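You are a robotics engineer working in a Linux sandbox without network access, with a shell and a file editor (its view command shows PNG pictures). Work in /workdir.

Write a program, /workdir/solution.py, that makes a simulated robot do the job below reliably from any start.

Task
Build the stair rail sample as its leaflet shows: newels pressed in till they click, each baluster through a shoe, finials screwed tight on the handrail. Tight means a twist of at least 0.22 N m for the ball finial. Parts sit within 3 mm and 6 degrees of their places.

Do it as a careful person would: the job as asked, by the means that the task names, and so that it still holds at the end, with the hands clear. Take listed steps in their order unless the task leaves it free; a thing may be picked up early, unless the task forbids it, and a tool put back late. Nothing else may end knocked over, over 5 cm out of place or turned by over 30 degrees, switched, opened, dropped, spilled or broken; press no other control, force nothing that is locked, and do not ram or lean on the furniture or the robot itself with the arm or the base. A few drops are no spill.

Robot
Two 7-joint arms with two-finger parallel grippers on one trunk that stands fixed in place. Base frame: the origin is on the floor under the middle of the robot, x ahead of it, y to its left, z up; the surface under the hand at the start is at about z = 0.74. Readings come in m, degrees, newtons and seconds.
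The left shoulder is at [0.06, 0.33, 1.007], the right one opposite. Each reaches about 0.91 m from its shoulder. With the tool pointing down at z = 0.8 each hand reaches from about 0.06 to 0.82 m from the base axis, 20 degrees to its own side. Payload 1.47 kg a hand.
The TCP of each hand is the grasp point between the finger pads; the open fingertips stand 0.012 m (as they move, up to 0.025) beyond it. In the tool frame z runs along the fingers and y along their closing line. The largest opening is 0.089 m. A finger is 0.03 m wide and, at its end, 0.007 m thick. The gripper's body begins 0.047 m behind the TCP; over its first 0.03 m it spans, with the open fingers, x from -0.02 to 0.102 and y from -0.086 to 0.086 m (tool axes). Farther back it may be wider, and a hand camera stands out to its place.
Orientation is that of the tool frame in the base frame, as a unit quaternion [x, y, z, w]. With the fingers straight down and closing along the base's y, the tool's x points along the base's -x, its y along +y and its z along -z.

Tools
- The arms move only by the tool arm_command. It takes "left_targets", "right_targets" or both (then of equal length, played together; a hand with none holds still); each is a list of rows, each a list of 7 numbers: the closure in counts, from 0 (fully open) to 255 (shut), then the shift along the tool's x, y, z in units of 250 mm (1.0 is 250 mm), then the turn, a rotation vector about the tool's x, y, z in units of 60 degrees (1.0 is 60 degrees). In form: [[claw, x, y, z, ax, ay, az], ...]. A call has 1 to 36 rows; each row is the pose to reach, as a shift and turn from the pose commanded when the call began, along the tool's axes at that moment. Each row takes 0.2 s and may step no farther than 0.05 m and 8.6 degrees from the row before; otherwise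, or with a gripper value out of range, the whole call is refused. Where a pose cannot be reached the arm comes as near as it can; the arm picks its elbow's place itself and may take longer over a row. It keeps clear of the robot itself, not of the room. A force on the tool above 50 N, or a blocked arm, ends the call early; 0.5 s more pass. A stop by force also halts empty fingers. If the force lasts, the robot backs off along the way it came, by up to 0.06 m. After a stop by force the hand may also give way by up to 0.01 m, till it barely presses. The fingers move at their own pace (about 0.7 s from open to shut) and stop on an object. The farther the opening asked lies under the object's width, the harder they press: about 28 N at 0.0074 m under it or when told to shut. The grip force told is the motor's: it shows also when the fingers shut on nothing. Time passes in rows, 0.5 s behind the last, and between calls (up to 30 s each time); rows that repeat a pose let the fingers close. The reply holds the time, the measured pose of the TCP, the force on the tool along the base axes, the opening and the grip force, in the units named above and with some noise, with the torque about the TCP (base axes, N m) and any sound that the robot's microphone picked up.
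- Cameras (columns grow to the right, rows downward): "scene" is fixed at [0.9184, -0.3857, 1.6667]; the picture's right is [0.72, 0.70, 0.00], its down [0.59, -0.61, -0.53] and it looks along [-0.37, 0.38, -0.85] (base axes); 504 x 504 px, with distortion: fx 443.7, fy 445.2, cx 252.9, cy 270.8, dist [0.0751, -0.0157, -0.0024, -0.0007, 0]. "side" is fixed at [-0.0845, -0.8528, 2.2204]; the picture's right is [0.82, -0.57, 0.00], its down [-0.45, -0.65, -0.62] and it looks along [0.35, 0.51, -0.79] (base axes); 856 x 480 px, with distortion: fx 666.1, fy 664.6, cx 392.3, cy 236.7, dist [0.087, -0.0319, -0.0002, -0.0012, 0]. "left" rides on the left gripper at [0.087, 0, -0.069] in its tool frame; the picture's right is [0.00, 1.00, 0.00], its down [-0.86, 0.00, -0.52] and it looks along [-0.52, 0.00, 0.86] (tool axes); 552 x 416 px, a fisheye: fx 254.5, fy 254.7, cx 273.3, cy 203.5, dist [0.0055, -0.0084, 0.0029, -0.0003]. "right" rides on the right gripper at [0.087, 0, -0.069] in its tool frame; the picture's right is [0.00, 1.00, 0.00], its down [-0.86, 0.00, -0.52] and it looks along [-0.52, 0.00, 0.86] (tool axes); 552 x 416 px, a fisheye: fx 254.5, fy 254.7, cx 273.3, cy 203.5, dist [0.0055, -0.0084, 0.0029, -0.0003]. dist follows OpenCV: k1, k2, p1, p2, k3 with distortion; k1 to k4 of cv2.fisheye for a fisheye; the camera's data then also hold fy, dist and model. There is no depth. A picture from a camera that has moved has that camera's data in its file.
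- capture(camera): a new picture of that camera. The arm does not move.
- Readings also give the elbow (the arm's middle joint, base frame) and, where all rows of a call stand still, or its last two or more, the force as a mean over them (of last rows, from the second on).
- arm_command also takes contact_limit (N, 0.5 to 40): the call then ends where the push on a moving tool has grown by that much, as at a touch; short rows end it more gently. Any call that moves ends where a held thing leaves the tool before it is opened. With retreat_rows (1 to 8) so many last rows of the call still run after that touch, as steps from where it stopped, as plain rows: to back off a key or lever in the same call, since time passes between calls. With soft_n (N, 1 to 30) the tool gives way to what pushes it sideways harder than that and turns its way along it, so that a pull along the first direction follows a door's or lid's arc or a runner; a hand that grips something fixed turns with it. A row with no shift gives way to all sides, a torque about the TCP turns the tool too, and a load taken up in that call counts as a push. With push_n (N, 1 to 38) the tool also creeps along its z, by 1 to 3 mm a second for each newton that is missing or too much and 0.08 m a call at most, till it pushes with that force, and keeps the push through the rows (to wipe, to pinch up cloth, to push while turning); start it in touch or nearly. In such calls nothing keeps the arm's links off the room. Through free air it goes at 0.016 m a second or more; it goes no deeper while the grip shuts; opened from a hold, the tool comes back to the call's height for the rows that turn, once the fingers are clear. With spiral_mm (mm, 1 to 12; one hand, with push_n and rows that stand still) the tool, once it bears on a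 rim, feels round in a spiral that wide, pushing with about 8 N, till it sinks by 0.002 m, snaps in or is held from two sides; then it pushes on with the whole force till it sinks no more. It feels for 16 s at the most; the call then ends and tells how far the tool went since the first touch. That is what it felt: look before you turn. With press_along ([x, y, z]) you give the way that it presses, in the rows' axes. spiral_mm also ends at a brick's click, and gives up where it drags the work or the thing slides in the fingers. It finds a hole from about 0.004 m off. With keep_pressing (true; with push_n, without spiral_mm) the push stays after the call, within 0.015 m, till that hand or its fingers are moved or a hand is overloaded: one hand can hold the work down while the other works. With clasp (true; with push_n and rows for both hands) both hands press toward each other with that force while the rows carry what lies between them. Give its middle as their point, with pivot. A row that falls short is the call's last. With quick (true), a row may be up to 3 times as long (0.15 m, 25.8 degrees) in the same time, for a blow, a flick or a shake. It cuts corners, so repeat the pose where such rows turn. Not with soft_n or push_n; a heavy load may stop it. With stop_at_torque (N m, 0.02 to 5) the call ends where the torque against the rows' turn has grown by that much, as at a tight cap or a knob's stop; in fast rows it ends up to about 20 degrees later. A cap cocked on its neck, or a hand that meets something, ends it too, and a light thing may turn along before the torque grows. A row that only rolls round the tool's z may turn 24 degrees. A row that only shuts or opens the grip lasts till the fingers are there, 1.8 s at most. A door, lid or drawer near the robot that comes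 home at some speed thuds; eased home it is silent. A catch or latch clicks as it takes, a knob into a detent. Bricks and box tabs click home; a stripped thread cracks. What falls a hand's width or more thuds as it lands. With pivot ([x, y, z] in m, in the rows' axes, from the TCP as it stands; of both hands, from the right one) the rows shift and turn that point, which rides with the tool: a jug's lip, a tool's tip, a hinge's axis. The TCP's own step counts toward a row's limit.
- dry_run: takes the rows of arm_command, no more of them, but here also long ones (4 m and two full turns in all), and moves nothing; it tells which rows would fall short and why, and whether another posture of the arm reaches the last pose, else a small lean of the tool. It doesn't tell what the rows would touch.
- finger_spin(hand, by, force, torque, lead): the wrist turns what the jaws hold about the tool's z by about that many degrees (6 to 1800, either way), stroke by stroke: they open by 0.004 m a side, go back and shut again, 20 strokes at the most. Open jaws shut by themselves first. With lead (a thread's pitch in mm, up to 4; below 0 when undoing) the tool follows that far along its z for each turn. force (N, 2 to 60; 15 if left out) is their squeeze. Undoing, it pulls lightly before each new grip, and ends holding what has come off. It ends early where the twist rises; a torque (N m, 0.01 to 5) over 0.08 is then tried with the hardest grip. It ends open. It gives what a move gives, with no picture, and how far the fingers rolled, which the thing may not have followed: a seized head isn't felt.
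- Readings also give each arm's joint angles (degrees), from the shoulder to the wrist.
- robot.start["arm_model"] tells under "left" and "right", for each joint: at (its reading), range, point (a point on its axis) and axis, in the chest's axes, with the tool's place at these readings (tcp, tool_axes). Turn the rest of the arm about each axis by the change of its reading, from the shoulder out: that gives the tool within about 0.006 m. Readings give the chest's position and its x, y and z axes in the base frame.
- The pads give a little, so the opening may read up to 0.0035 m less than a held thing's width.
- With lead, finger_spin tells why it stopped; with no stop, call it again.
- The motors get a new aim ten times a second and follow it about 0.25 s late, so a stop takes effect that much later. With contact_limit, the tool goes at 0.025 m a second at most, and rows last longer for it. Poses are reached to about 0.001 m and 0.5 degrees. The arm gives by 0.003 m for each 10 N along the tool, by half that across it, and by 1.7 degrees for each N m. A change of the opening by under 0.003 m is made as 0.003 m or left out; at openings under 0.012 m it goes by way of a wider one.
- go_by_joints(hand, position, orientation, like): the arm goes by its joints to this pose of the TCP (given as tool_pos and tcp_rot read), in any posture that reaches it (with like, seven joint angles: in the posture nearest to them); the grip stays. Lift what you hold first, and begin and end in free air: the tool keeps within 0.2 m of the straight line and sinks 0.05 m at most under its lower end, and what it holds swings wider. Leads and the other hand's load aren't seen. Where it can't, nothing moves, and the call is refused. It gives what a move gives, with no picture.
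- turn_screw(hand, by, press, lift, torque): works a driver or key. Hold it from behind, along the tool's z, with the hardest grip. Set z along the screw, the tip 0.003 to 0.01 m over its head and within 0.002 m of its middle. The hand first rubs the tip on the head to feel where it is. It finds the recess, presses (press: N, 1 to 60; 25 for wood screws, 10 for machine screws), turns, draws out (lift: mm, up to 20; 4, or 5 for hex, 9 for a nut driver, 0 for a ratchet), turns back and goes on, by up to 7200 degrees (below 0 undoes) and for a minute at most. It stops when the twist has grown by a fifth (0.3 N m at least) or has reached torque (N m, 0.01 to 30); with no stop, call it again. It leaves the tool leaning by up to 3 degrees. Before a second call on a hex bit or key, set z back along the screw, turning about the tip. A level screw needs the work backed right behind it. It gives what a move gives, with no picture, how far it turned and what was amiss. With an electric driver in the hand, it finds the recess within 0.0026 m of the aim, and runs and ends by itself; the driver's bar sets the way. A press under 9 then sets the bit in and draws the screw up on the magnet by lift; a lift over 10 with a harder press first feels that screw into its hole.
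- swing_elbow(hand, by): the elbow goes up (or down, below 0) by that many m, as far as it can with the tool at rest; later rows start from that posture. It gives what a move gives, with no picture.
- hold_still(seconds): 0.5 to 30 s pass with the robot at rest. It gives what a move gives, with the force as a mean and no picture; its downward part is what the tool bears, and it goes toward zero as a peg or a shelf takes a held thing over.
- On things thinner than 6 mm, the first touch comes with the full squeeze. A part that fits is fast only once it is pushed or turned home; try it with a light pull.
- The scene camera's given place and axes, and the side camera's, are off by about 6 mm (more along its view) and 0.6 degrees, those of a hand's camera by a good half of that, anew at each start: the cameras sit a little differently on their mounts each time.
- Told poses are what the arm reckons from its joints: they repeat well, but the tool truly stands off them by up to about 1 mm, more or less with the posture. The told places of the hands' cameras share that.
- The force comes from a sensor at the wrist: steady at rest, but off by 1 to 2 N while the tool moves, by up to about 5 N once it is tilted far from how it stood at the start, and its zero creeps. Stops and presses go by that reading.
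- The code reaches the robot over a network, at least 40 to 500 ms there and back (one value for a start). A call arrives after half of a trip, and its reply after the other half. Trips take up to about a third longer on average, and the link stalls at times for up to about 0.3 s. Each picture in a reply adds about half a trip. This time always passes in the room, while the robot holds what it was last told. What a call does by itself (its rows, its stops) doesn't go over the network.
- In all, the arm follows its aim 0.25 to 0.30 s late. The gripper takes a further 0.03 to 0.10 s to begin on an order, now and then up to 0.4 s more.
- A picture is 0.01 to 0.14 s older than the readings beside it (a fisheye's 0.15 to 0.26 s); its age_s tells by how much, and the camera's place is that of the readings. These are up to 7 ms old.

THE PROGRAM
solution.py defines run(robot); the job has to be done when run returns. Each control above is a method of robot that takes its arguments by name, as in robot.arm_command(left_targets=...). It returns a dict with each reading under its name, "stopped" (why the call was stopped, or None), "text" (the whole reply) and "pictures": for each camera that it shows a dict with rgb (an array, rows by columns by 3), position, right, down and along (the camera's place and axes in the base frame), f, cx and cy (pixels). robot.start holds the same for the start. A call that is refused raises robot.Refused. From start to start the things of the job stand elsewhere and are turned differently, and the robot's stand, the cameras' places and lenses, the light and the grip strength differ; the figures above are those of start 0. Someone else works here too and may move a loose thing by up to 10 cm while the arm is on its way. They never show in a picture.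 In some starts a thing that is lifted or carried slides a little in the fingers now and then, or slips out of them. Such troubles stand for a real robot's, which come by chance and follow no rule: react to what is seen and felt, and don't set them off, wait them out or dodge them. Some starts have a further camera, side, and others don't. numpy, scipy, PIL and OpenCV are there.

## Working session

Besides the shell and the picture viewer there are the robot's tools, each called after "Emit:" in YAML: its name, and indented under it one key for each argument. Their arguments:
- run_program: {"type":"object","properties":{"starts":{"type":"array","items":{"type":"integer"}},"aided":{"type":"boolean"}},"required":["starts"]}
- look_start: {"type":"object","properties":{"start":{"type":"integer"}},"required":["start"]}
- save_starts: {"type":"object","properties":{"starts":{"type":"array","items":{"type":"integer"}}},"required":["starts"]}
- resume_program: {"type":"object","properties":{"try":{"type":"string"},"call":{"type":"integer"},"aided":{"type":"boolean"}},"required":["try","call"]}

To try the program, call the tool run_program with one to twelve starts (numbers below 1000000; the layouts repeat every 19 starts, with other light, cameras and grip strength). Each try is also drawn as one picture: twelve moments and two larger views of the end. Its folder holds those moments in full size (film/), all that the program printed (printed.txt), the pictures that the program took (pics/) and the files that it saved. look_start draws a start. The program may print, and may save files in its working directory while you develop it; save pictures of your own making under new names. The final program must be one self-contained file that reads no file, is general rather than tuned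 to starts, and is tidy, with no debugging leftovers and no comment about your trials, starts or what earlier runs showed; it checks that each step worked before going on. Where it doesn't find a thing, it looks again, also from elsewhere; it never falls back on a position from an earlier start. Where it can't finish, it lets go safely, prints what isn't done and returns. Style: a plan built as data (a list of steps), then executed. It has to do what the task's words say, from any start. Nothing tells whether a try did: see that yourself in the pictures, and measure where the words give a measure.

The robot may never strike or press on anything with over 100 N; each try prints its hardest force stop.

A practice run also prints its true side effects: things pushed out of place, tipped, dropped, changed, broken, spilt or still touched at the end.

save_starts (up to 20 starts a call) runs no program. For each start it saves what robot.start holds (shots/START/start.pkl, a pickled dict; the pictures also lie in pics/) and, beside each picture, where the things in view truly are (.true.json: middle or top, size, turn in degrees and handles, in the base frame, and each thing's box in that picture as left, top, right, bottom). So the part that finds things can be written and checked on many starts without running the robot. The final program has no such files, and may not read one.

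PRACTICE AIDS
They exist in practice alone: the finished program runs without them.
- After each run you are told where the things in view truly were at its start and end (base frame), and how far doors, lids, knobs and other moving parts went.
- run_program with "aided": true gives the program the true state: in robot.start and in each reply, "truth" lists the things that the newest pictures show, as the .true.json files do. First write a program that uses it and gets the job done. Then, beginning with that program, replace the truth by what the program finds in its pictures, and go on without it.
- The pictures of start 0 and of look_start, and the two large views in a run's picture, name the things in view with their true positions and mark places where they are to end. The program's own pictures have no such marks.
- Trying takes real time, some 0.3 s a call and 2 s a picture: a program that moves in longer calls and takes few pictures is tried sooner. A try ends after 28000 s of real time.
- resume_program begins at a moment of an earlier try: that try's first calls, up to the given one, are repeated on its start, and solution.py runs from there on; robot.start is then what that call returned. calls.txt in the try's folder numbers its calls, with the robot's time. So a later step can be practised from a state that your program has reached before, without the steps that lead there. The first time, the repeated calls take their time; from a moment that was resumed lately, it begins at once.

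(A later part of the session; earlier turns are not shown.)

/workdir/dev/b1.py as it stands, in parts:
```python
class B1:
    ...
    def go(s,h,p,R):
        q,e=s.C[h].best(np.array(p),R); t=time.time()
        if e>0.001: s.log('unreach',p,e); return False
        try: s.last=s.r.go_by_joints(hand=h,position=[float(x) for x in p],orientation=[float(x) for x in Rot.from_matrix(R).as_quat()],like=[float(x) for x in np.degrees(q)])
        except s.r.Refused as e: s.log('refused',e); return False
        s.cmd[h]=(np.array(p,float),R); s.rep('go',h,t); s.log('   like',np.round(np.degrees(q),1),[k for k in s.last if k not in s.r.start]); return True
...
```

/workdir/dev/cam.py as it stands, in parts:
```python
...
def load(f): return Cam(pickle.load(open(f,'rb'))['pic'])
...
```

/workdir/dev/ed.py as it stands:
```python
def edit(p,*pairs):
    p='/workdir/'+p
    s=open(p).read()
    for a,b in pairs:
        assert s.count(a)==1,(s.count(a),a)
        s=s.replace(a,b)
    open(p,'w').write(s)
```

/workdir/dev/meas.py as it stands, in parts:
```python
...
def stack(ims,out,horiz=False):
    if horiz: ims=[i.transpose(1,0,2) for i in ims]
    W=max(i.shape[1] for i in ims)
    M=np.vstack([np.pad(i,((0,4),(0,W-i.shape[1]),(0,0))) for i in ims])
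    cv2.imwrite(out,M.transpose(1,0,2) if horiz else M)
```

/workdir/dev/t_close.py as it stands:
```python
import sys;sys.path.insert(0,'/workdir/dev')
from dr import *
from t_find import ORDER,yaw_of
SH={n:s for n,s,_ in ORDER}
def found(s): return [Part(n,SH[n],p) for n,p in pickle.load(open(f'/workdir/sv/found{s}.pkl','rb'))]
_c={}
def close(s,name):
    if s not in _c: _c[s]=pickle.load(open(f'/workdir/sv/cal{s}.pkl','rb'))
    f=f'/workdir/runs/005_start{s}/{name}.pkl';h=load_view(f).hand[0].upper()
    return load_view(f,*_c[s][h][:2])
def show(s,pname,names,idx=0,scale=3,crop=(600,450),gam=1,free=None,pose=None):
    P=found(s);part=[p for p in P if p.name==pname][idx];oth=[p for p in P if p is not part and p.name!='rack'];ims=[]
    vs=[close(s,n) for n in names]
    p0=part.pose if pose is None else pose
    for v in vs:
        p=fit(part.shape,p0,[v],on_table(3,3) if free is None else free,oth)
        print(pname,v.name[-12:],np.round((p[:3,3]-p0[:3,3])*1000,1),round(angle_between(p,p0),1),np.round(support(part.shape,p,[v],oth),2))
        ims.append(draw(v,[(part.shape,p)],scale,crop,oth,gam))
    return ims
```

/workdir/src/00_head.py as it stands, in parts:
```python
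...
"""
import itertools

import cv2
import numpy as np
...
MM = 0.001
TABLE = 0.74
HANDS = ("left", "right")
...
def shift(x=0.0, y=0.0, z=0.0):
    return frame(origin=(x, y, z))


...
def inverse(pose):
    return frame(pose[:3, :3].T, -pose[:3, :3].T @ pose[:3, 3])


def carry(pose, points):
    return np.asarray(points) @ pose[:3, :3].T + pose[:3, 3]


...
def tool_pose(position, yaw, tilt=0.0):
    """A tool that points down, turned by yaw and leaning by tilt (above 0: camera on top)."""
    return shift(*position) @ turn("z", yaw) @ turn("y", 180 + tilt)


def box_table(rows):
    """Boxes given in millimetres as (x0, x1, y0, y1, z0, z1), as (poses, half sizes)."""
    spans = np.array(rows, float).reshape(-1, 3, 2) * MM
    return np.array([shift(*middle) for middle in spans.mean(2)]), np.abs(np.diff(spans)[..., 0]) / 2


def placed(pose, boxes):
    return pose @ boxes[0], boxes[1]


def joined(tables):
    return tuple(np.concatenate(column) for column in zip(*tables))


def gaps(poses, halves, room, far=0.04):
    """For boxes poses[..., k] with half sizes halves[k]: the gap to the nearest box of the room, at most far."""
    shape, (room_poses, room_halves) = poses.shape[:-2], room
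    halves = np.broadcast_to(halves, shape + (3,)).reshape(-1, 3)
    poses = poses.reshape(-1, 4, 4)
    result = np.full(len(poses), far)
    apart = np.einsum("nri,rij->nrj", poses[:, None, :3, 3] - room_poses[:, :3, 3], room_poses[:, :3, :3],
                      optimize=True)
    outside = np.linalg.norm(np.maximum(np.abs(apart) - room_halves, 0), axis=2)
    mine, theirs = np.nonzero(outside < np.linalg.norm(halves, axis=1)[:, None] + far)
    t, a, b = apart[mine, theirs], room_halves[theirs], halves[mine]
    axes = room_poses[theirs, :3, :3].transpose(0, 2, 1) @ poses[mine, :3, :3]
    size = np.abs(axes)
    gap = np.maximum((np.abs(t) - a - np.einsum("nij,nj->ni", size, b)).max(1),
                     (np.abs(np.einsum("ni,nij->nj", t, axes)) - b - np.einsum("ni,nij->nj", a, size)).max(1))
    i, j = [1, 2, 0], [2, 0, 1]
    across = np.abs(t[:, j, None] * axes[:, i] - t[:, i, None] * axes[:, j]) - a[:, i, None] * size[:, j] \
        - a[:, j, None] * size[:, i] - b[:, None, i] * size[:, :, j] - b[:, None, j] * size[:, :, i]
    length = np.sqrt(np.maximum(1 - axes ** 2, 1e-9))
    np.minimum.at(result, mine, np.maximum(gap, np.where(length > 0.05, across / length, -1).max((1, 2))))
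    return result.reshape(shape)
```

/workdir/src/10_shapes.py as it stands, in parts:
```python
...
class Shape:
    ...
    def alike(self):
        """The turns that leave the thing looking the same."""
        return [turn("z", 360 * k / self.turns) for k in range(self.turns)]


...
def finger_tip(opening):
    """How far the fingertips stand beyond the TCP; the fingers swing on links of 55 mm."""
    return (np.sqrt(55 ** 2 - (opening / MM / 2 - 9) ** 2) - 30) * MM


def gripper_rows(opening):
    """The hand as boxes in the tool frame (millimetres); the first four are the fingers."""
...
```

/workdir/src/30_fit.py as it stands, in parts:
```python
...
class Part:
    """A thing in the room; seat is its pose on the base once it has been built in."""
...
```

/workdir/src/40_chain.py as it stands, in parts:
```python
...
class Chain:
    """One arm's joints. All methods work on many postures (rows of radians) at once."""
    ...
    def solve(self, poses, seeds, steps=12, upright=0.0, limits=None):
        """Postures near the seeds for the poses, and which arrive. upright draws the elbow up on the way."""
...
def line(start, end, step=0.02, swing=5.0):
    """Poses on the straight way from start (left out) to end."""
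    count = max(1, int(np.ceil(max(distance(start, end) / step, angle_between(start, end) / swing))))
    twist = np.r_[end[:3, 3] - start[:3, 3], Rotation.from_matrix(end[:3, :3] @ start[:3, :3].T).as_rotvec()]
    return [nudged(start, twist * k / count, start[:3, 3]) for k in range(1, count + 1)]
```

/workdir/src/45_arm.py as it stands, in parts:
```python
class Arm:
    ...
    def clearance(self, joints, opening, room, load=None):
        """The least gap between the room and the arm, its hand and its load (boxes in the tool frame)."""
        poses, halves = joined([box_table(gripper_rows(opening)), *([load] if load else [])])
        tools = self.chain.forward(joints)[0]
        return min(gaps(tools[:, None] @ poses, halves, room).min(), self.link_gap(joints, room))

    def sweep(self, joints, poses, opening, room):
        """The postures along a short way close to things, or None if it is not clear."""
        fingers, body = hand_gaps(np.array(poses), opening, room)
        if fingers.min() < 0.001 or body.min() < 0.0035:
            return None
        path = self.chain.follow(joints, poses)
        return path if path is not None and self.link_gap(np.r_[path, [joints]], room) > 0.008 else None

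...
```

```bash
cd /workdir; cat > src/50_plan.py <<'EOF'

# ---------------------------------------------------------------- planning grasps and paths

FURNITURE = box_table([(200, 1600, -900, 900, 600, TABLE / MM), (-120, 180, -480, 480, 600, 765),
                       (-100, 30, -50, 50, 600, 1700), (1060, 1600, -900, 900, 600, 1000),
                       (0, 1600, 860, 1000, 600, 1700), (0, 1600, -1000, -860, 600, 1700)])
COLUMNS = box_table([(-10, 130, y - 70, y + 70, 740, 1080) for y in (-330, 330)])


class Handling:
    """How a shape is gripped (across its y, on patches x0, x1, z0, z1 in mm) and how it goes into its seat.

    heart is where the pads had best be and need the least area they cover. entry is the length of the way
    into the seat, hover the height over that for a last look, and slide what it goes by its own weight.
    """

    def __init__(self, shape, width, patches, heart, need, entry, hover=15, slide=0, leans=range(-180, 180, 5)):
        self.shape, self.width, self.entry, self.slide = shape, width * MM, entry * MM, slide * MM
        self.hover = (entry + hover) * MM
        self.sides = np.array(shape.alike()[::max(1, shape.turns // 12)])
        self.groups = [self._group(lean, patch, heart, need) for lean in leans for patch in patches]

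    def _group(self, lean, patch, heart, need):
        """The grasps on one patch at one lean with their costs, the best first."""
        (x0, x1, z0, z1), tip = patch, finger_tip(self.width) / MM
        spots = np.stack(np.meshgrid(np.linspace(x0, x1, 15), 0, np.linspace(z0, z1, 15)), -1).reshape(-1, 3)
        centred = tool_pose(np.clip([heart[0], 0, heart[1]], spots.min(0), spots.max(0)), 0, lean)
        offsets = np.stack(np.meshgrid([-16, -8, 0, 8, 16], 0, np.arange(-tip - 8, 15, 1.5)), -1).reshape(-1, 3)
        x, _, z = np.moveaxis(carry(inverse(centred), spots) - offsets[:, None], -1, 0)
        touched = (np.abs(x) < 14) & (z < tip - 1) & (z > tip - 36)
        area = touched.mean(1) * (x1 - x0) * (z1 - z0) + 1e-9
        off = np.linalg.norm((touched @ spots)[:, ::2] / (touched.sum(1)[:, None] + 1e-9) - heart, axis=1)
        costs = 1.5 * need / area + off / 60 + np.abs(offsets[:, 0]) / 40 + np.abs(offsets[:, 2] + 5) / 100
        order = np.argsort(costs)
        order = order[area[order] > need]
        grasps = np.tile(centred, (len(order), 1, 1))
        grasps[:, :3, 3] = carry(centred, offsets[order]) * MM
        return grasps, costs[order]


UPRIGHT = range(-60, 61, 5)
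ON_NEWEL = dict(width=42, heart=(0, 158), need=330, entry=22)
ON_BALUSTER = dict(width=12.7, patches=[(-6, 6, 152, 182), (-6, 6, 40, 78)], heart=(0, 168), need=150, entry=62)
ON_SKIRT = dict(width=59, patches=[(-29, 29, 0, 17.5)], heart=(0, 9), need=70, entry=211, hover=12, slide=20)
HANDLING = {handling.shape: handling for handling in [
    Handling(SHOE_RAIL, 46, [(-14, 14, 0, 16)], (0, 8), 150, 15, leans=UPRIGHT),
    Handling(HANDRAIL, 50, [(-14, 14, 9, 33)], (0, 20), 330, 53, leans=UPRIGHT),
    Handling(SHOE, 32, [(-16, 16, 0, 9.5)], (0, 5), 45, 0, hover=25),
    Handling(TWISTED, **ON_BALUSTER), Handling(KNUCKLE, **ON_BALUSTER),
    Handling(WHITE_NEWEL, patches=[(-21, 21, 135, 178), (-21, 21, 85, 125), (-21, 21, 25, 62)], **ON_NEWEL),
    Handling(OAK_NEWEL, patches=[(-21, 21, 148, 178), (-21, 21, 25, 62)], **ON_NEWEL),
    Handling(WHITE_SKIRT, **ON_SKIRT), Handling(OAK_SKIRT, **ON_SKIRT),
    Handling(FINIAL, 35, [(-4, 4, 30.4, 38.4)], (0, 34.4), 55, 13)]}


def room_of(parts, *more):
    return joined([FURNITURE, COLUMNS, *more, *(placed(part.pose, part.shape.boxes) for part in parts)])


def hand_gaps(tools, opening, room, far=0.02):
    """The least gap of the fingers and of the rest of the hand to the room, for each tool pose."""
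    poses, halves = box_table(gripper_rows(opening))
    found = gaps(tools[:, None] @ poses, halves, room, far)
    return found[:, :4].min(1), found[:, 4:].min(1)


def near(room, point, radius):
    local = np.einsum("ri,rij->rj", point - room[0][:, :3, 3], room[0][:, :3, :3])
    keep = np.linalg.norm(np.maximum(np.abs(local) - room[1], 0), axis=1) < radius
    return room[0][keep], room[1][keep]


def lean_of(tools):
    """Radians by which tools lean away from pointing straight down."""
    return np.arccos(np.clip(-tools[..., 2, 2], -1, 1))


class Site:
    """A pose of a part where it is taken or left; rise is its straight way up from there.

    The ways to hold it are keyed (side, group). most_lean (degrees) limits how the hand may stand.
    """

    def __init__(self, shape, pose, others, rise, most_lean=91):
        self.handling, self.pose, self.rise = HANDLING[shape], pose, rise
        self.around, self.room = room_of(others), room_of([*others, Part("", shape, pose)])
        self.close = near(self.room, carry(pose, shape.middle), 0.35)
        groups = [g for g, (grasps, _) in enumerate(self.handling.groups) if len(grasps)]
        firsts = (pose @ self.handling.sides)[:, None] @ np.array([self.handling.groups[g][0][0] for g in groups])
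        usable = (lean_of(firsts) < np.radians(most_lean)) & (np.abs(firsts[..., 2, 1]) < 0.2)
        self.keys, self.firsts = [(side, groups[k]) for side, k in np.argwhere(usable)], firsts[usable]
        self._reach, self._crowding = {}, {}

    def reach(self, arm):
        """{key: (posture, cost)} of the ways to hold it that the arm reaches."""
        if arm not in self._reach:
            postures, strains = arm.chain.postures(self.firsts) if self.keys else ([], np.zeros(0))
            costs = strains + 0.35 * lean_of(self.firsts) ** 2
            self._reach[arm] = {key: found for key, found in zip(self.keys, zip(postures, costs)) if found[1] < np.inf}
        return self._reach[arm]

    def tools(self, key):
        return self.pose @ self.handling.sides[key[0]] @ self.handling.groups[key[1]][0]

    def crowding(self, key):
        """For each grasp of a key: what its lack of room costs, and the opening with which to come and go."""
        if key not in self._crowding:
            tools, width = self.tools(key), self.handling.width
            costs, openings = np.full(len(tools), np.inf), np.zeros(len(tools))
            shut = hand_gaps(tools, width, near(self.around, tools[0, :3, 3], 0.12), 0.004)[0]
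            for play, penalty in ((0.005, 0), (0.0025, 0.7)):
                tried = np.flatnonzero(np.isinf(costs) & (shut > 0.0014))
                fingers, body = hand_gaps(tools[tried], width + 2 * play, self.close)
                fingers = np.minimum(fingers, shut[tried])
                cost = penalty + 2 * np.exp(-np.maximum(body, 0) / 0.005) + np.exp(-np.maximum(fingers, 0) / 0.001)
                costs[tried] = np.where((fingers > 0.0014) & (body > 0.004), cost, np.inf)
                openings[tried] = width + 2 * play
            self._crowding[key] = costs, openings
        return self._crowding[key]

    def visit(self, arm, key, grasp):
        """The ways of the empty and of the laden hand at a grasp, or None where they are not clear."""
        tool, opening = self.tools(key)[grasp], self.crowding(key)[1][grasp]
        joints, arrived = arm.chain.solve(tool, self.reach(arm)[key][0], limits=Chain.EASY)
        lifted = line(tool, shift(z=self.rise) @ tool)
        laden = arm.sweep(joints[0], lifted, self.handling.width, self.around) if arrived[0] else None
        for back, up in [] if laden is None else [(0.07, 0), (0.05, 0.04), (0.02, 0.06), (0.045, 0)]:
            outside = shift(z=up) @ tool @ shift(z=-back)
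            empty = arm.sweep(joints[0], line(tool, outside, 0.01), opening, self.room)
            if empty is not None and arm.clearance(empty[-1:], opening, self.room) > 0.007:
                return Visit(self.pose, tool, opening, Stop(outside, empty[-1]), Stop(lifted[-1], laden[-1]))
        return None


Stop = namedtuple("Stop", "tool joints")
Visit = namedtuple("Visit", "pose tool opening outside raised")
Move = namedtuple("Move", "arm take leave cost")


def best_move(arms, here, there, below=np.inf):
    """The cheapest move of one hand between two sites, or None; leave.pose is the part's pose at its end."""
    handling, ranked, best, blocked = here.handling, [], None, set()
    for arm in arms:
        ends = {}
        for key, found in there.reach(arm).items() if here.reach(arm) else []:
            ends.setdefault(key[1], []).append((key, *found))
        for key, (first, cost) in here.reach(arm).items():
            ranked += [(cost + more + 0.1 * np.abs(first - last).max(), arm, key, end)
                       for end, last, more in ends.get(key[1], [])]
    ranked.sort(key=lambda item: item[0] + handling.groups[item[2][1]][1][0])
    for cost, arm, key, end in ranked:
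        own = handling.groups[key[1]][1]
        if cost + own[0] > below - 0.15:
            break
        if (here, arm, key) in blocked or (there, arm, end) in blocked or np.isinf(here.crowding(key)[0]).all():
            continue
        costs = cost + own + here.crowding(key)[0] + there.crowding(end)[0]
        grasp = costs.argmin()
        if costs[grasp] < below:
            take = here.visit(arm, key, grasp)
            leave = take and there.visit(arm, end, grasp)
            if leave:
                pose = there.pose @ handling.sides[end[0]] @ inverse(handling.sides[key[0]])
                best, below = Move(arm, take, leave._replace(pose=pose), costs[grasp]), costs[grasp]
            else:
                blocked.add((there, arm, end) if take else (here, arm, key))
    return best
EOF
python3 - <<'EOF'
import sys;sys.path.insert(0,'/workdir/dev')
from ed import edit
edit('src/00_head.py',("import itertools\n","import itertools\nfrom collections import namedtuple\n"),
('''    apart = np.einsum("nri,rij->nrj", poses[:, None, :3, 3] - room_poses[:, :3, 3], room_poses[:, :3, :3],
                      optimize=True)
    outside = np.linalg.norm(np.maximum(np.abs(apart) - room_halves, 0), axis=2)
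    mine, theirs = np.nonzero(outside < np.linalg.norm(halves, axis=1)[:, None] + far)
    t, a, b = apart[mine, theirs], room_halves[theirs], halves[mine]
''','''    room_axes = room_poses[:, :3, :3].transpose(2, 1, 0)
    apart = poses[:, :3, 3] @ room_axes - np.sum(room_axes * room_poses[:, :3, 3].T, 1, keepdims=True)
    outside = np.sum(np.maximum(np.abs(apart) - room_halves.T[:, None], 0) ** 2, 0)
    mine, theirs = np.nonzero(outside < (np.linalg.norm(halves, axis=1)[:, None] + far) ** 2)
    t, a, b = apart[:, mine, theirs].T, room_halves[theirs], halves[mine]
'''))
EOF
cat > dev/t_plan.py <<'EOF'
import sys;sys.path.insert(0,'/workdir/dev')
from t_close import *
def seat(x,z): return shift(x*MM,0,z*MM)
STEPS=[('shoe rail',0,32)]+[('shoe',x,48) for x in BALUSTER_HOLES]+[(n+' baluster',x,8) for n,x in zip(('twisted','knuckle','knuckle','twisted'),BALUSTER_HOLES)]+[('white newel',-170,10),('oak newel',170,10),('white skirt',-170,32),('oak skirt',170,32),('handrail',0,190),('finial',-170,230),('finial',170,230)]
def lean(T): return int(round(np.degrees(np.arccos(np.clip(-T[2,2],-1,1)))*np.sign(T[2,0]+1e-9)))
if __name__=='__main__':
  for s in map(int,sys.argv[1:]):
    start=pickle.load(open(f'/workdir/shots/{s}/start.pkl','rb'));arms=[Arm(h,start) for h in HANDS]
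    P=found(s);base=P[0];out=[];t0=time.time()
    for name,x,z in STEPS[:-2]:
        best=None;t=time.time();opts=[p for p in P if p.name==name and p.seat is None]
        for p in opts:
            h=HANDLING[p.shape];oth=[o for o in P if o is not p]
            m=best_move(arms,Site(p.shape,p.pose,oth,0.045),Site(p.shape,base.pose@seat(x,z)@shift(z=h.slide),oth,h.hover-h.slide),best[0].cost if best else np.inf)
            if m: best=(m,p)
        p=best[1] if best else opts[0]
        p.seat=seat(x,z);p.pose=base.pose@p.seat
        out.append(f"{name[:2]}{name.split()[-1][0]}:"+(f"{best[0].arm.name[0]}{lean(best[0].take.tool)},{lean(best[0].leave.tool)}({best[0].cost:.1f})" if best else 'NONE'))
    print(s,*out,round(time.time()-t0),flush=True)
EOF
export OMP_NUM_THREADS=1 OPENBLAS_NUM_THREADS=1; (python3 dev/t_plan.py 0 1 2 3 4 5 6 7 8 9 > /tmp/a.txt &  python3 dev/t_plan.py 10 11 12 13 14 15 16 17 18 > /tmp/b.txt; wait); cat /tmp/a.txt /tmp/b.txt
```

```text
0 shr:l0,0(1.4) shs:l0,0(1.1) shs:r0,0(1.0) shs:r0,0(1.0) shs:NONE twb:r15,15(1.5) knb:r0,0(1.3) knb:r0,0(1.4) twb:r0,0(1.3) whn:l-35,55(2.7) oan:l10,-80(2.5) whs:l-40,-40(3.3) oas:l-40,-40(3.7) hah:r0,0(1.2) 17
1 shr:l0,0(1.6) shs:r0,0(1.0) shs:r0,0(1.0) shs:l0,0(1.0) shs:r5,5(1.2) twb:r10,10(1.4) knb:r0,0(1.3) knb:r0,0(1.4) twb:r0,0(1.3) whn:r10,-80(3.2) oan:l-35,-35(2.5) whs:l-40,-40(3.4) oas:l-40,-40(3.8) hah:r0,0(1.3) 18
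2 shr:r0,0(1.3) shs:r0,0(1.0) shs:r0,0(1.0) shs:r0,0(1.1) shs:NONE twb:r0,0(1.3) knb:r0,0(1.3) knb:r-10,-10(1.5) twb:r0,0(1.4) whn:l-35,-35(2.0) oan:l-35,-35(2.1) whs:l-40,-40(3.4) oas:l-40,-40(3.5) hah:l0,0(1.2) 16
3 shr:r0,0(1.3) shs:r-5,-5(1.1) shs:r-5,-5(1.2) shs:r0,0(1.2) shs:r10,10(2.5) twb:r5,5(1.4) knb:r0,0(1.3) knb:l0,0(1.4) twb:r0,0(1.3) whn:l-35,-35(1.7) oan:l-30,60(5.9) whs:l-40,-40(3.2) oas:l-40,-40(3.6) hah:r0,0(1.2) 17
4 shr:r0,0(1.3) shs:r0,0(1.1) shs:r0,0(1.1) shs:l0,0(1.2) shs:r-5,-5(1.4) twb:r0,0(1.3) knb:r0,0(1.3) knb:r-10,-10(1.4) twb:r0,0(1.3) whn:l-35,-35(1.6) oan:l-40,50(2.9) whs:NONE oas:l-40,-40(3.2) hah:l0,0(1.2) 18
5 shr:r0,0(1.4) shs:r0,0(1.1) shs:r-5,-5(1.2) shs:r-5,-5(1.3) shs:r-10,-10(2.1) twb:r0,0(1.3) knb:r-5,-5(1.4) knb:r-25,-25(1.4) twb:r-25,-25(1.4) whn:l5,-85(2.8) oan:l-30,60(2.4) whs:l-40,-40(3.1) oas:l-40,-40(3.6) hah:l0,0(1.2) 17
6 shr:r0,0(1.3) shs:r0,0(1.0) shs:r0,0(1.0) shs:l0,0(1.0) shs:r-10,-10(1.5) twb:r0,0(1.3) knb:r0,0(1.3) knb:r-5,-5(1.4) twb:r0,0(1.3) whn:l-35,-35(1.8) oan:l5,-85(2.9) whs:l-40,-40(3.1) oas:l-40,-40(3.6) hah:r0,0(1.1) 17
7 shr:r0,0(1.3) shs:r0,0(1.0) shs:r0,0(1.0) shs:r0,0(1.0) shs:r-15,-15(2.3) twb:r0,0(1.4) knb:r-10,-10(1.4) knb:l10,10(1.4) twb:r-25,-25(1.5) whn:l-35,-35(1.8) oan:l50,-40(3.0) whs:l-40,-40(3.2) oas:l-40,-40(3.7) hah:r-5,-5(1.3) 16
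8 shr:r0,0(1.3) shs:l0,0(1.0) shs:r-5,-5(1.3) shs:NONE shs:NONE twb:r10,10(1.4) knb:r0,0(1.3) knb:r0,0(1.3) twb:r0,0(1.3) whn:l5,-85(2.5) oan:r30,-60(2.1) whs:l-40,-40(3.3) oas:l-40,-40(3.4) hah:r0,0(2.1) 14
9 shr:r0,0(1.3) shs:r0,0(1.1) shs:r-5,-5(1.1) shs:l0,0(1.2) shs:r0,0(1.3) twb:r5,5(1.4) knb:r0,0(1.3) knb:l0,0(1.4) twb:r0,0(1.4) whn:l20,-70(3.3) oan:l0,90(2.9) whs:l-40,-40(3.7) oas:l-40,-40(4.0) hah:r0,0(1.2) 15
10 shr:l0,0(1.3) shs:r0,0(1.0) shs:r0,0(1.1) shs:r0,0(1.2) shs:r-5,-5(1.6) twb:r0,0(1.3) knb:r0,0(1.3) knb:l5,5(1.4) twb:r-10,-10(1.4) whn:l-35,-35(1.8) oan:l10,-80(2.4) whs:l-40,-40(3.2) oas:l-40,-40(3.3) hah:r0,0(1.2) 18
11 shr:r0,0(1.3) shs:r0,0(1.0) shs:r0,0(1.1) shs:l0,0(1.0) shs:r-15,-15(2.4) twb:r0,0(1.3) knb:r0,0(1.3) knb:l0,0(1.4) twb:r-10,-10(1.4) whn:l-10,80(3.9) oan:l-30,-30(1.9) whs:l-40,-40(3.3) oas:l-40,-40(3.5) hah:r0,0(1.2) 17
12 shr:l0,0(1.3) shs:l0,0(1.1) shs:r5,5(1.3) shs:r0,0(1.2) shs:l-10,-10(1.8) twb:l5,5(1.4) knb:l0,0(1.3) knb:r5,5(1.4) twb:r0,0(1.3) whn:NONE oan:NONE whs:l-40,-40(4.1) oas:l-40,-40(3.4) hah:l0,0(1.5) 14
13 shr:l0,0(1.4) shs:r5,5(1.3) shs:r-5,-5(1.2) shs:r0,0(1.2) shs:r-5,-5(1.2) twb:l10,10(1.5) knb:l0,0(1.3) knb:r0,0(1.3) twb:r0,0(1.3) whn:NONE oan:l-15,75(2.5) whs:l-40,-40(3.5) oas:l-40,-40(3.4) hah:r0,0(1.2) 15
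14 shr:l0,0(1.3) shs:r0,0(1.1) shs:r0,0(1.0) shs:r0,0(1.1) shs:l5,5(1.7) twb:r0,0(1.4) knb:r0,0(1.4) knb:r-25,-25(1.5) twb:r-10,-10(1.5) whn:l20,-70(2.5) oan:r45,-45(6.1) whs:l-40,-40(3.8) oas:l-40,-40(3.2) hah:r-5,-5(1.3) 16
15 shr:r0,0(1.3) shs:r0,0(1.0) shs:r-5,-5(1.3) shs:r-10,-10(2.0) shs:r20,20(3.7) twb:r0,0(1.3) knb:r-5,-5(1.4) knb:l5,5(1.4) twb:r-25,-25(1.4) whn:l-40,50(2.4) oan:l-35,-35(2.0) whs:l-40,-40(3.3) oas:l-40,-40(3.5) hah:l-5,-5(1.3) 17
16 shr:l0,0(1.3) shs:r0,0(1.0) shs:l0,0(1.0) shs:r0,0(1.1) shs:r-10,-10(1.6) twb:r0,0(1.3) knb:r0,0(1.3) knb:r-5,-5(1.4) twb:r0,0(1.3) whn:l-25,65(3.6) oan:l-20,70(2.5) whs:l-40,-40(3.5) oas:l-40,-40(3.3) hah:l0,0(1.2) 15
17 shr:r0,0(1.3) shs:r0,0(1.1) shs:l0,0(1.1) shs:r0,0(1.2) shs:r-5,-5(1.5) twb:r0,0(1.3) knb:r0,0(1.3) knb:r-5,-5(1.4) twb:r0,0(1.3) whn:l45,-45(2.2) oan:l10,-80(2.5) whs:l-40,-40(3.2) oas:l-40,-40(3.3) hah:l0,0(1.2) 16
18 shr:r0,0(1.3) shs:r0,0(1.0) shs:l0,0(1.0) shs:r0,0(1.1) shs:r-10,-10(1.8) twb:r0,0(1.3) knb:r0,0(1.3) knb:l0,0(1.4) twb:r0,0(1.4) whn:l-35,-35(1.7) oan:l-40,50(2.9) whs:l-40,-40(3.1) oas:l-40,-40(3.3) hah:r0,0(1.2) 15
```

```bash
cd /workdir; df -h . | tail -1; ls runs | head -40 | tr '\n' ' '; echo; d=$(ls -d runs/007* | head -1); ls $d | tr '\n' ' '; ls $d/pics | head -8; cat $d/pics/$(ls $d/pics | grep json | sed -n 6p); head -12 $d/log.txt; head -8 $d/calls.txt; python3 - <<'EOF'
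import pickle
d=pickle.load(open('/workdir/sv/3/L0.pkl','rb'))
for t in d['truth']: print(t)
print(d['last']['text'])
EOF
```

```text
/dev/vda        252G  2.3G   79G   3% /
002_start0 003_start0 004_start0 004_start14 004_start2 004_start5 005_start0 005_start14 005_start2 005_start5 006_start0 006_start1 006_start2 006_start3 006_start4 006_start5 006_start6 006_start7 006_start8 006_start9 007_start10 007_start11 007_start12 007_start13 007_start14 007_start15 007_start16 007_start17 007_start18 
L0.pkl L0.png L1.pkl L1.png L2.pkl L2.png L3.pkl L3.png L4.pkl L4.png L5.pkl L5.png L6.pkl L6.png L7.pkl L7.png R0.pkl R0.png R1.pkl R1.png R2.pkl R2.png R3.pkl R3.png R4.pkl R4.png R5.pkl R5.png R6.pkl R6.png R7.pkl R7.png calls.txt film film.png log.txt pics printed.txt scene.pkl scene.png solution.py 000_left.json
000_left.png
000_right.json
000_right.png
000_scene.json
000_scene.png
000_side.json
000_side.png
{"position": [0.661, 0.1931, 1.1096], "right": [-1.0, 0.0007, 0.0041], "down": [0.0028, 0.8564, 0.5162], "along": [-0.0031, 0.5163, -0.8564], "f": 254.5, "cx": 273.3, "cy": 203.5, "fy": 254.7, "dist": [0.0055, -0.0084, 0.0029, -0.0003], "model": "fisheye", "age_s": 0.247}go right [ 0.3 -0.5  1.1] err [-0.3  0.   0.5] [-0.23  0.    0.11] None J [-32.8, -35.4, -1.6, 126.5, -1.1, 88.7, -34.3] F [-0.1, 0.0, 0.1] w 0.0888 t 4.7 8.09
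   like [-32.3 -35.2  -2.  126.4  -1.2  88.8 -34. ] []
go left [0.6  0.36 1.04] err [-0.3  1.2 -0.1] [0.11 0.02 0.04] None J [-5.1, 12.3, 2.1, 89.7, -0.5, 78.1, -162.9] F [-0.3, 0.3, 0.1] w 0.0888 t 6.4 2.96
   like [  -5.3   12.3    2.4   89.7   -0.5   78.  -162.8] []
snap L0 [ 85.42  -0.2  -70.1 ] [-5.151e-01 -4.000e-04  8.571e-01] [-8.e-04  1.e+00  0.e+00] 0.225
go left [0.66 0.28 1.04] err [ 0.3 -0.4  0. ] [-0.08  0.24  0.16] None J [4.3, 26.7, 0.7, 69.2, -0.2, 84.3, -85.0] F [-0.3, -0.1, -0.1] w 0.0888 t 10.6 4.69
   like [  3.4  26.4   2.   69.7  -0.9  83.9 -84.7] []
snap L1 [ 86.9  -1.  -69.6] [-0.5163  0.0031  0.8564] [-7.0e-04  1.0e+00 -4.1e-03] 0.247
go left [0.45 0.3  1.04] err [-0.2 -0.1  0. ] [-0.08 -0.08  0.  ] None J [7.7, -17.2, -2.9, 122.5, -0.9, 74.6, -84.8] F [-0.2, 0.3, 0.0] w 0.0888 t 14.4 3.9
   like [  6.9 -17.1  -2.2 122.4  -0.7  74.7 -85. ] []
snap L2 [ 86.8  -0.6 -69.7] [-5.177e-01 -2.000e-04  8.556e-01] [-8.e-04  1.e+00 -1.e-04] 0.257
go left [0.58 0.1  1.04] err [-0.2 -0.3 -0.2] [ 0.23  0.11 -0.11] None J [24.6, 18.5, -0.8, 81.3, 0.1, 80.4, 23.7] F [-0.3, -0.1, -0.1] w 0.0888 t 19.2 5.16
1 4.7 s go_by_joints
2 6.4 s go_by_joints
3 7.7 s hold_still
4 8.0 s capture
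5 10.6 s go_by_joints
6 11.9 s hold_still
7 12.2 s capture
8 14.4 s go_by_joints
{'name': 'oak sample base', 'centre': [0.503, 0.081, 0.763], 'size': [0.42, 0.118, 0.047], 'yaw': -91.0, 'tilt': 0, 'foot_top_z': [0.74, 0.787]}
{'name': 'oak shoe rail', 'centre': [0.625, 0.079, 0.748], 'size': [0.274, 0.046, 0.016], 'yaw': -91.0, 'tilt': 0, 'foot_top_z': [0.74, 0.756]}
{'name': 'iron shoe', 'centre': [0.649, -0.107, 0.751], 'size': [0.032, 0.032, 0.022], 'yaw': -137.0, 'tilt': 0, 'foot_top_z': [0.74, 0.762]}
{'name': 'twisted baluster', 'centre': [0.502, -0.209, 0.843], 'size': [0.016, 0.016, 0.193], 'yaw': -87.0, 'tilt': 0, 'foot_top_z': [0.746, 0.939]}
{'name': 'iron shoe', 'centre': [0.806, -0.262, 0.751], 'size': [0.032, 0.032, 0.022], 'yaw': 2.0, 'tilt': 0, 'foot_top_z': [0.74, 0.762]}
{'name': 'knuckle baluster', 'centre': [0.442, -0.212, 0.843], 'size': [0.027, 0.027, 0.193], 'yaw': -87.0, 'tilt': 0, 'foot_top_z': [0.746, 0.939]}
{'name': 'iron shoe', 'centre': [0.475, -0.305, 0.751], 'size': [0.032, 0.032, 0.022], 'yaw': -123.0, 'tilt': 0, 'foot_top_z': [0.74, 0.762]}
{'name': 'knuckle baluster', 'centre': [0.562, -0.206, 0.843], 'size': [0.027, 0.027, 0.193], 'yaw': -87.0, 'tilt': 0, 'foot_top_z': [0.746, 0.939]}
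{'name': 'iron shoe', 'centre': [0.716, -0.266, 0.751], 'size': [0.032, 0.032, 0.022], 'yaw': -25.0, 'tilt': 0, 'foot_top_z': [0.74, 0.762]}
{'name': 'twisted baluster', 'centre': [0.621, -0.203, 0.843], 'size': [0.016, 0.016, 0.193], 'yaw': -87.0, 'tilt': 0, 'foot_top_z': [0.746, 0.939]}
{'name': 'white newel skirt', 'centre': [0.5, 0.49, 0.753], 'size': [0.059, 0.059, 0.026], 'yaw': -61.0, 'tilt': 0, 'foot_top_z': [0.74, 0.766]}
{'name': 'oak newel skirt', 'centre': [0.704, 0.544, 0.753], 'size': [0.059, 0.059, 0.026], 'yaw': 46.0, 'tilt': 0, 'foot_top_z': [0.74, 0.766]}
{'name': 'oak handrail', 'centre': [0.392, 0.07, 0.76], 'size': [0.4, 0.052, 0.04], 'yaw': -92.0, 'tilt': 0, 'foot_top_z': [0.74, 0.78]}
{'name': 'white newel', 'centre': [0.419, 0.345, 0.856], 'size': [0.042, 0.042, 0.233], 'yaw': -119.0, 'tilt': 0, 'foot_top_z': [0.74, 0.973]}
{'name': 'oak newel', 'centre': [0.706, 0.352, 0.761], 'size': [0.042, 0.042, 0.233], 'yaw': 57.0, 'tilt': 90, 'foot_top_z': [0.74, 0.782]}
{'name': 'ball finial', 'centre': [0.411, 0.453, 0.757], 'size': [0.034, 0.034, 0.052], 'yaw': 63.0, 'tilt': 88, 'foot_top_z': [0.739, 0.775]}
time_s: 6.6
left_tool_pos: [0.5995, 0.3592, 1.0401]
left_tcp_rot: [-0.173, 0.985, 0.0, 0.002]
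left_force: [-0.1, 0.0, -0.1]
left_mean force: [-0.06, -0.06, -0.11]
left_wrist_torque: [0.0, 0.0, 0.0]
left_grip_width: 0.0888
left_finger_force: 0.1
left_joint angles: [-4.8, 12.0, 2.0, 90.1, -0.5, 77.7, -162.9]
left_elbow: [0.1719, 0.338, 1.2831]
right_tool_pos: [0.2997, -0.4999, 1.1003]
right_tcp_rot: [1.0, 0.0, 0.002, 0.0]
right_force: [-0.2, 0.4, 0.0]
right_mean force: [-0.29, 0.32, -0.06]
right_wrist_torque: [-0.05, -0.02, 0.0]
right_grip_width: 0.0888
right_finger_force: 0.0
right_joint angles: [-33.3, -35.4, -1.4, 126.6, -0.7, 88.6, -34.5]
right_elbow: [-0.047, -0.2612, 1.2759]
chest position: [-0.0001, -0.0001, 1.0072]
chest axes: [[1.0, 0.0, 0.0], [0.0, 1.0, 0.0], [0.0, 0.0, 1.0]]
```

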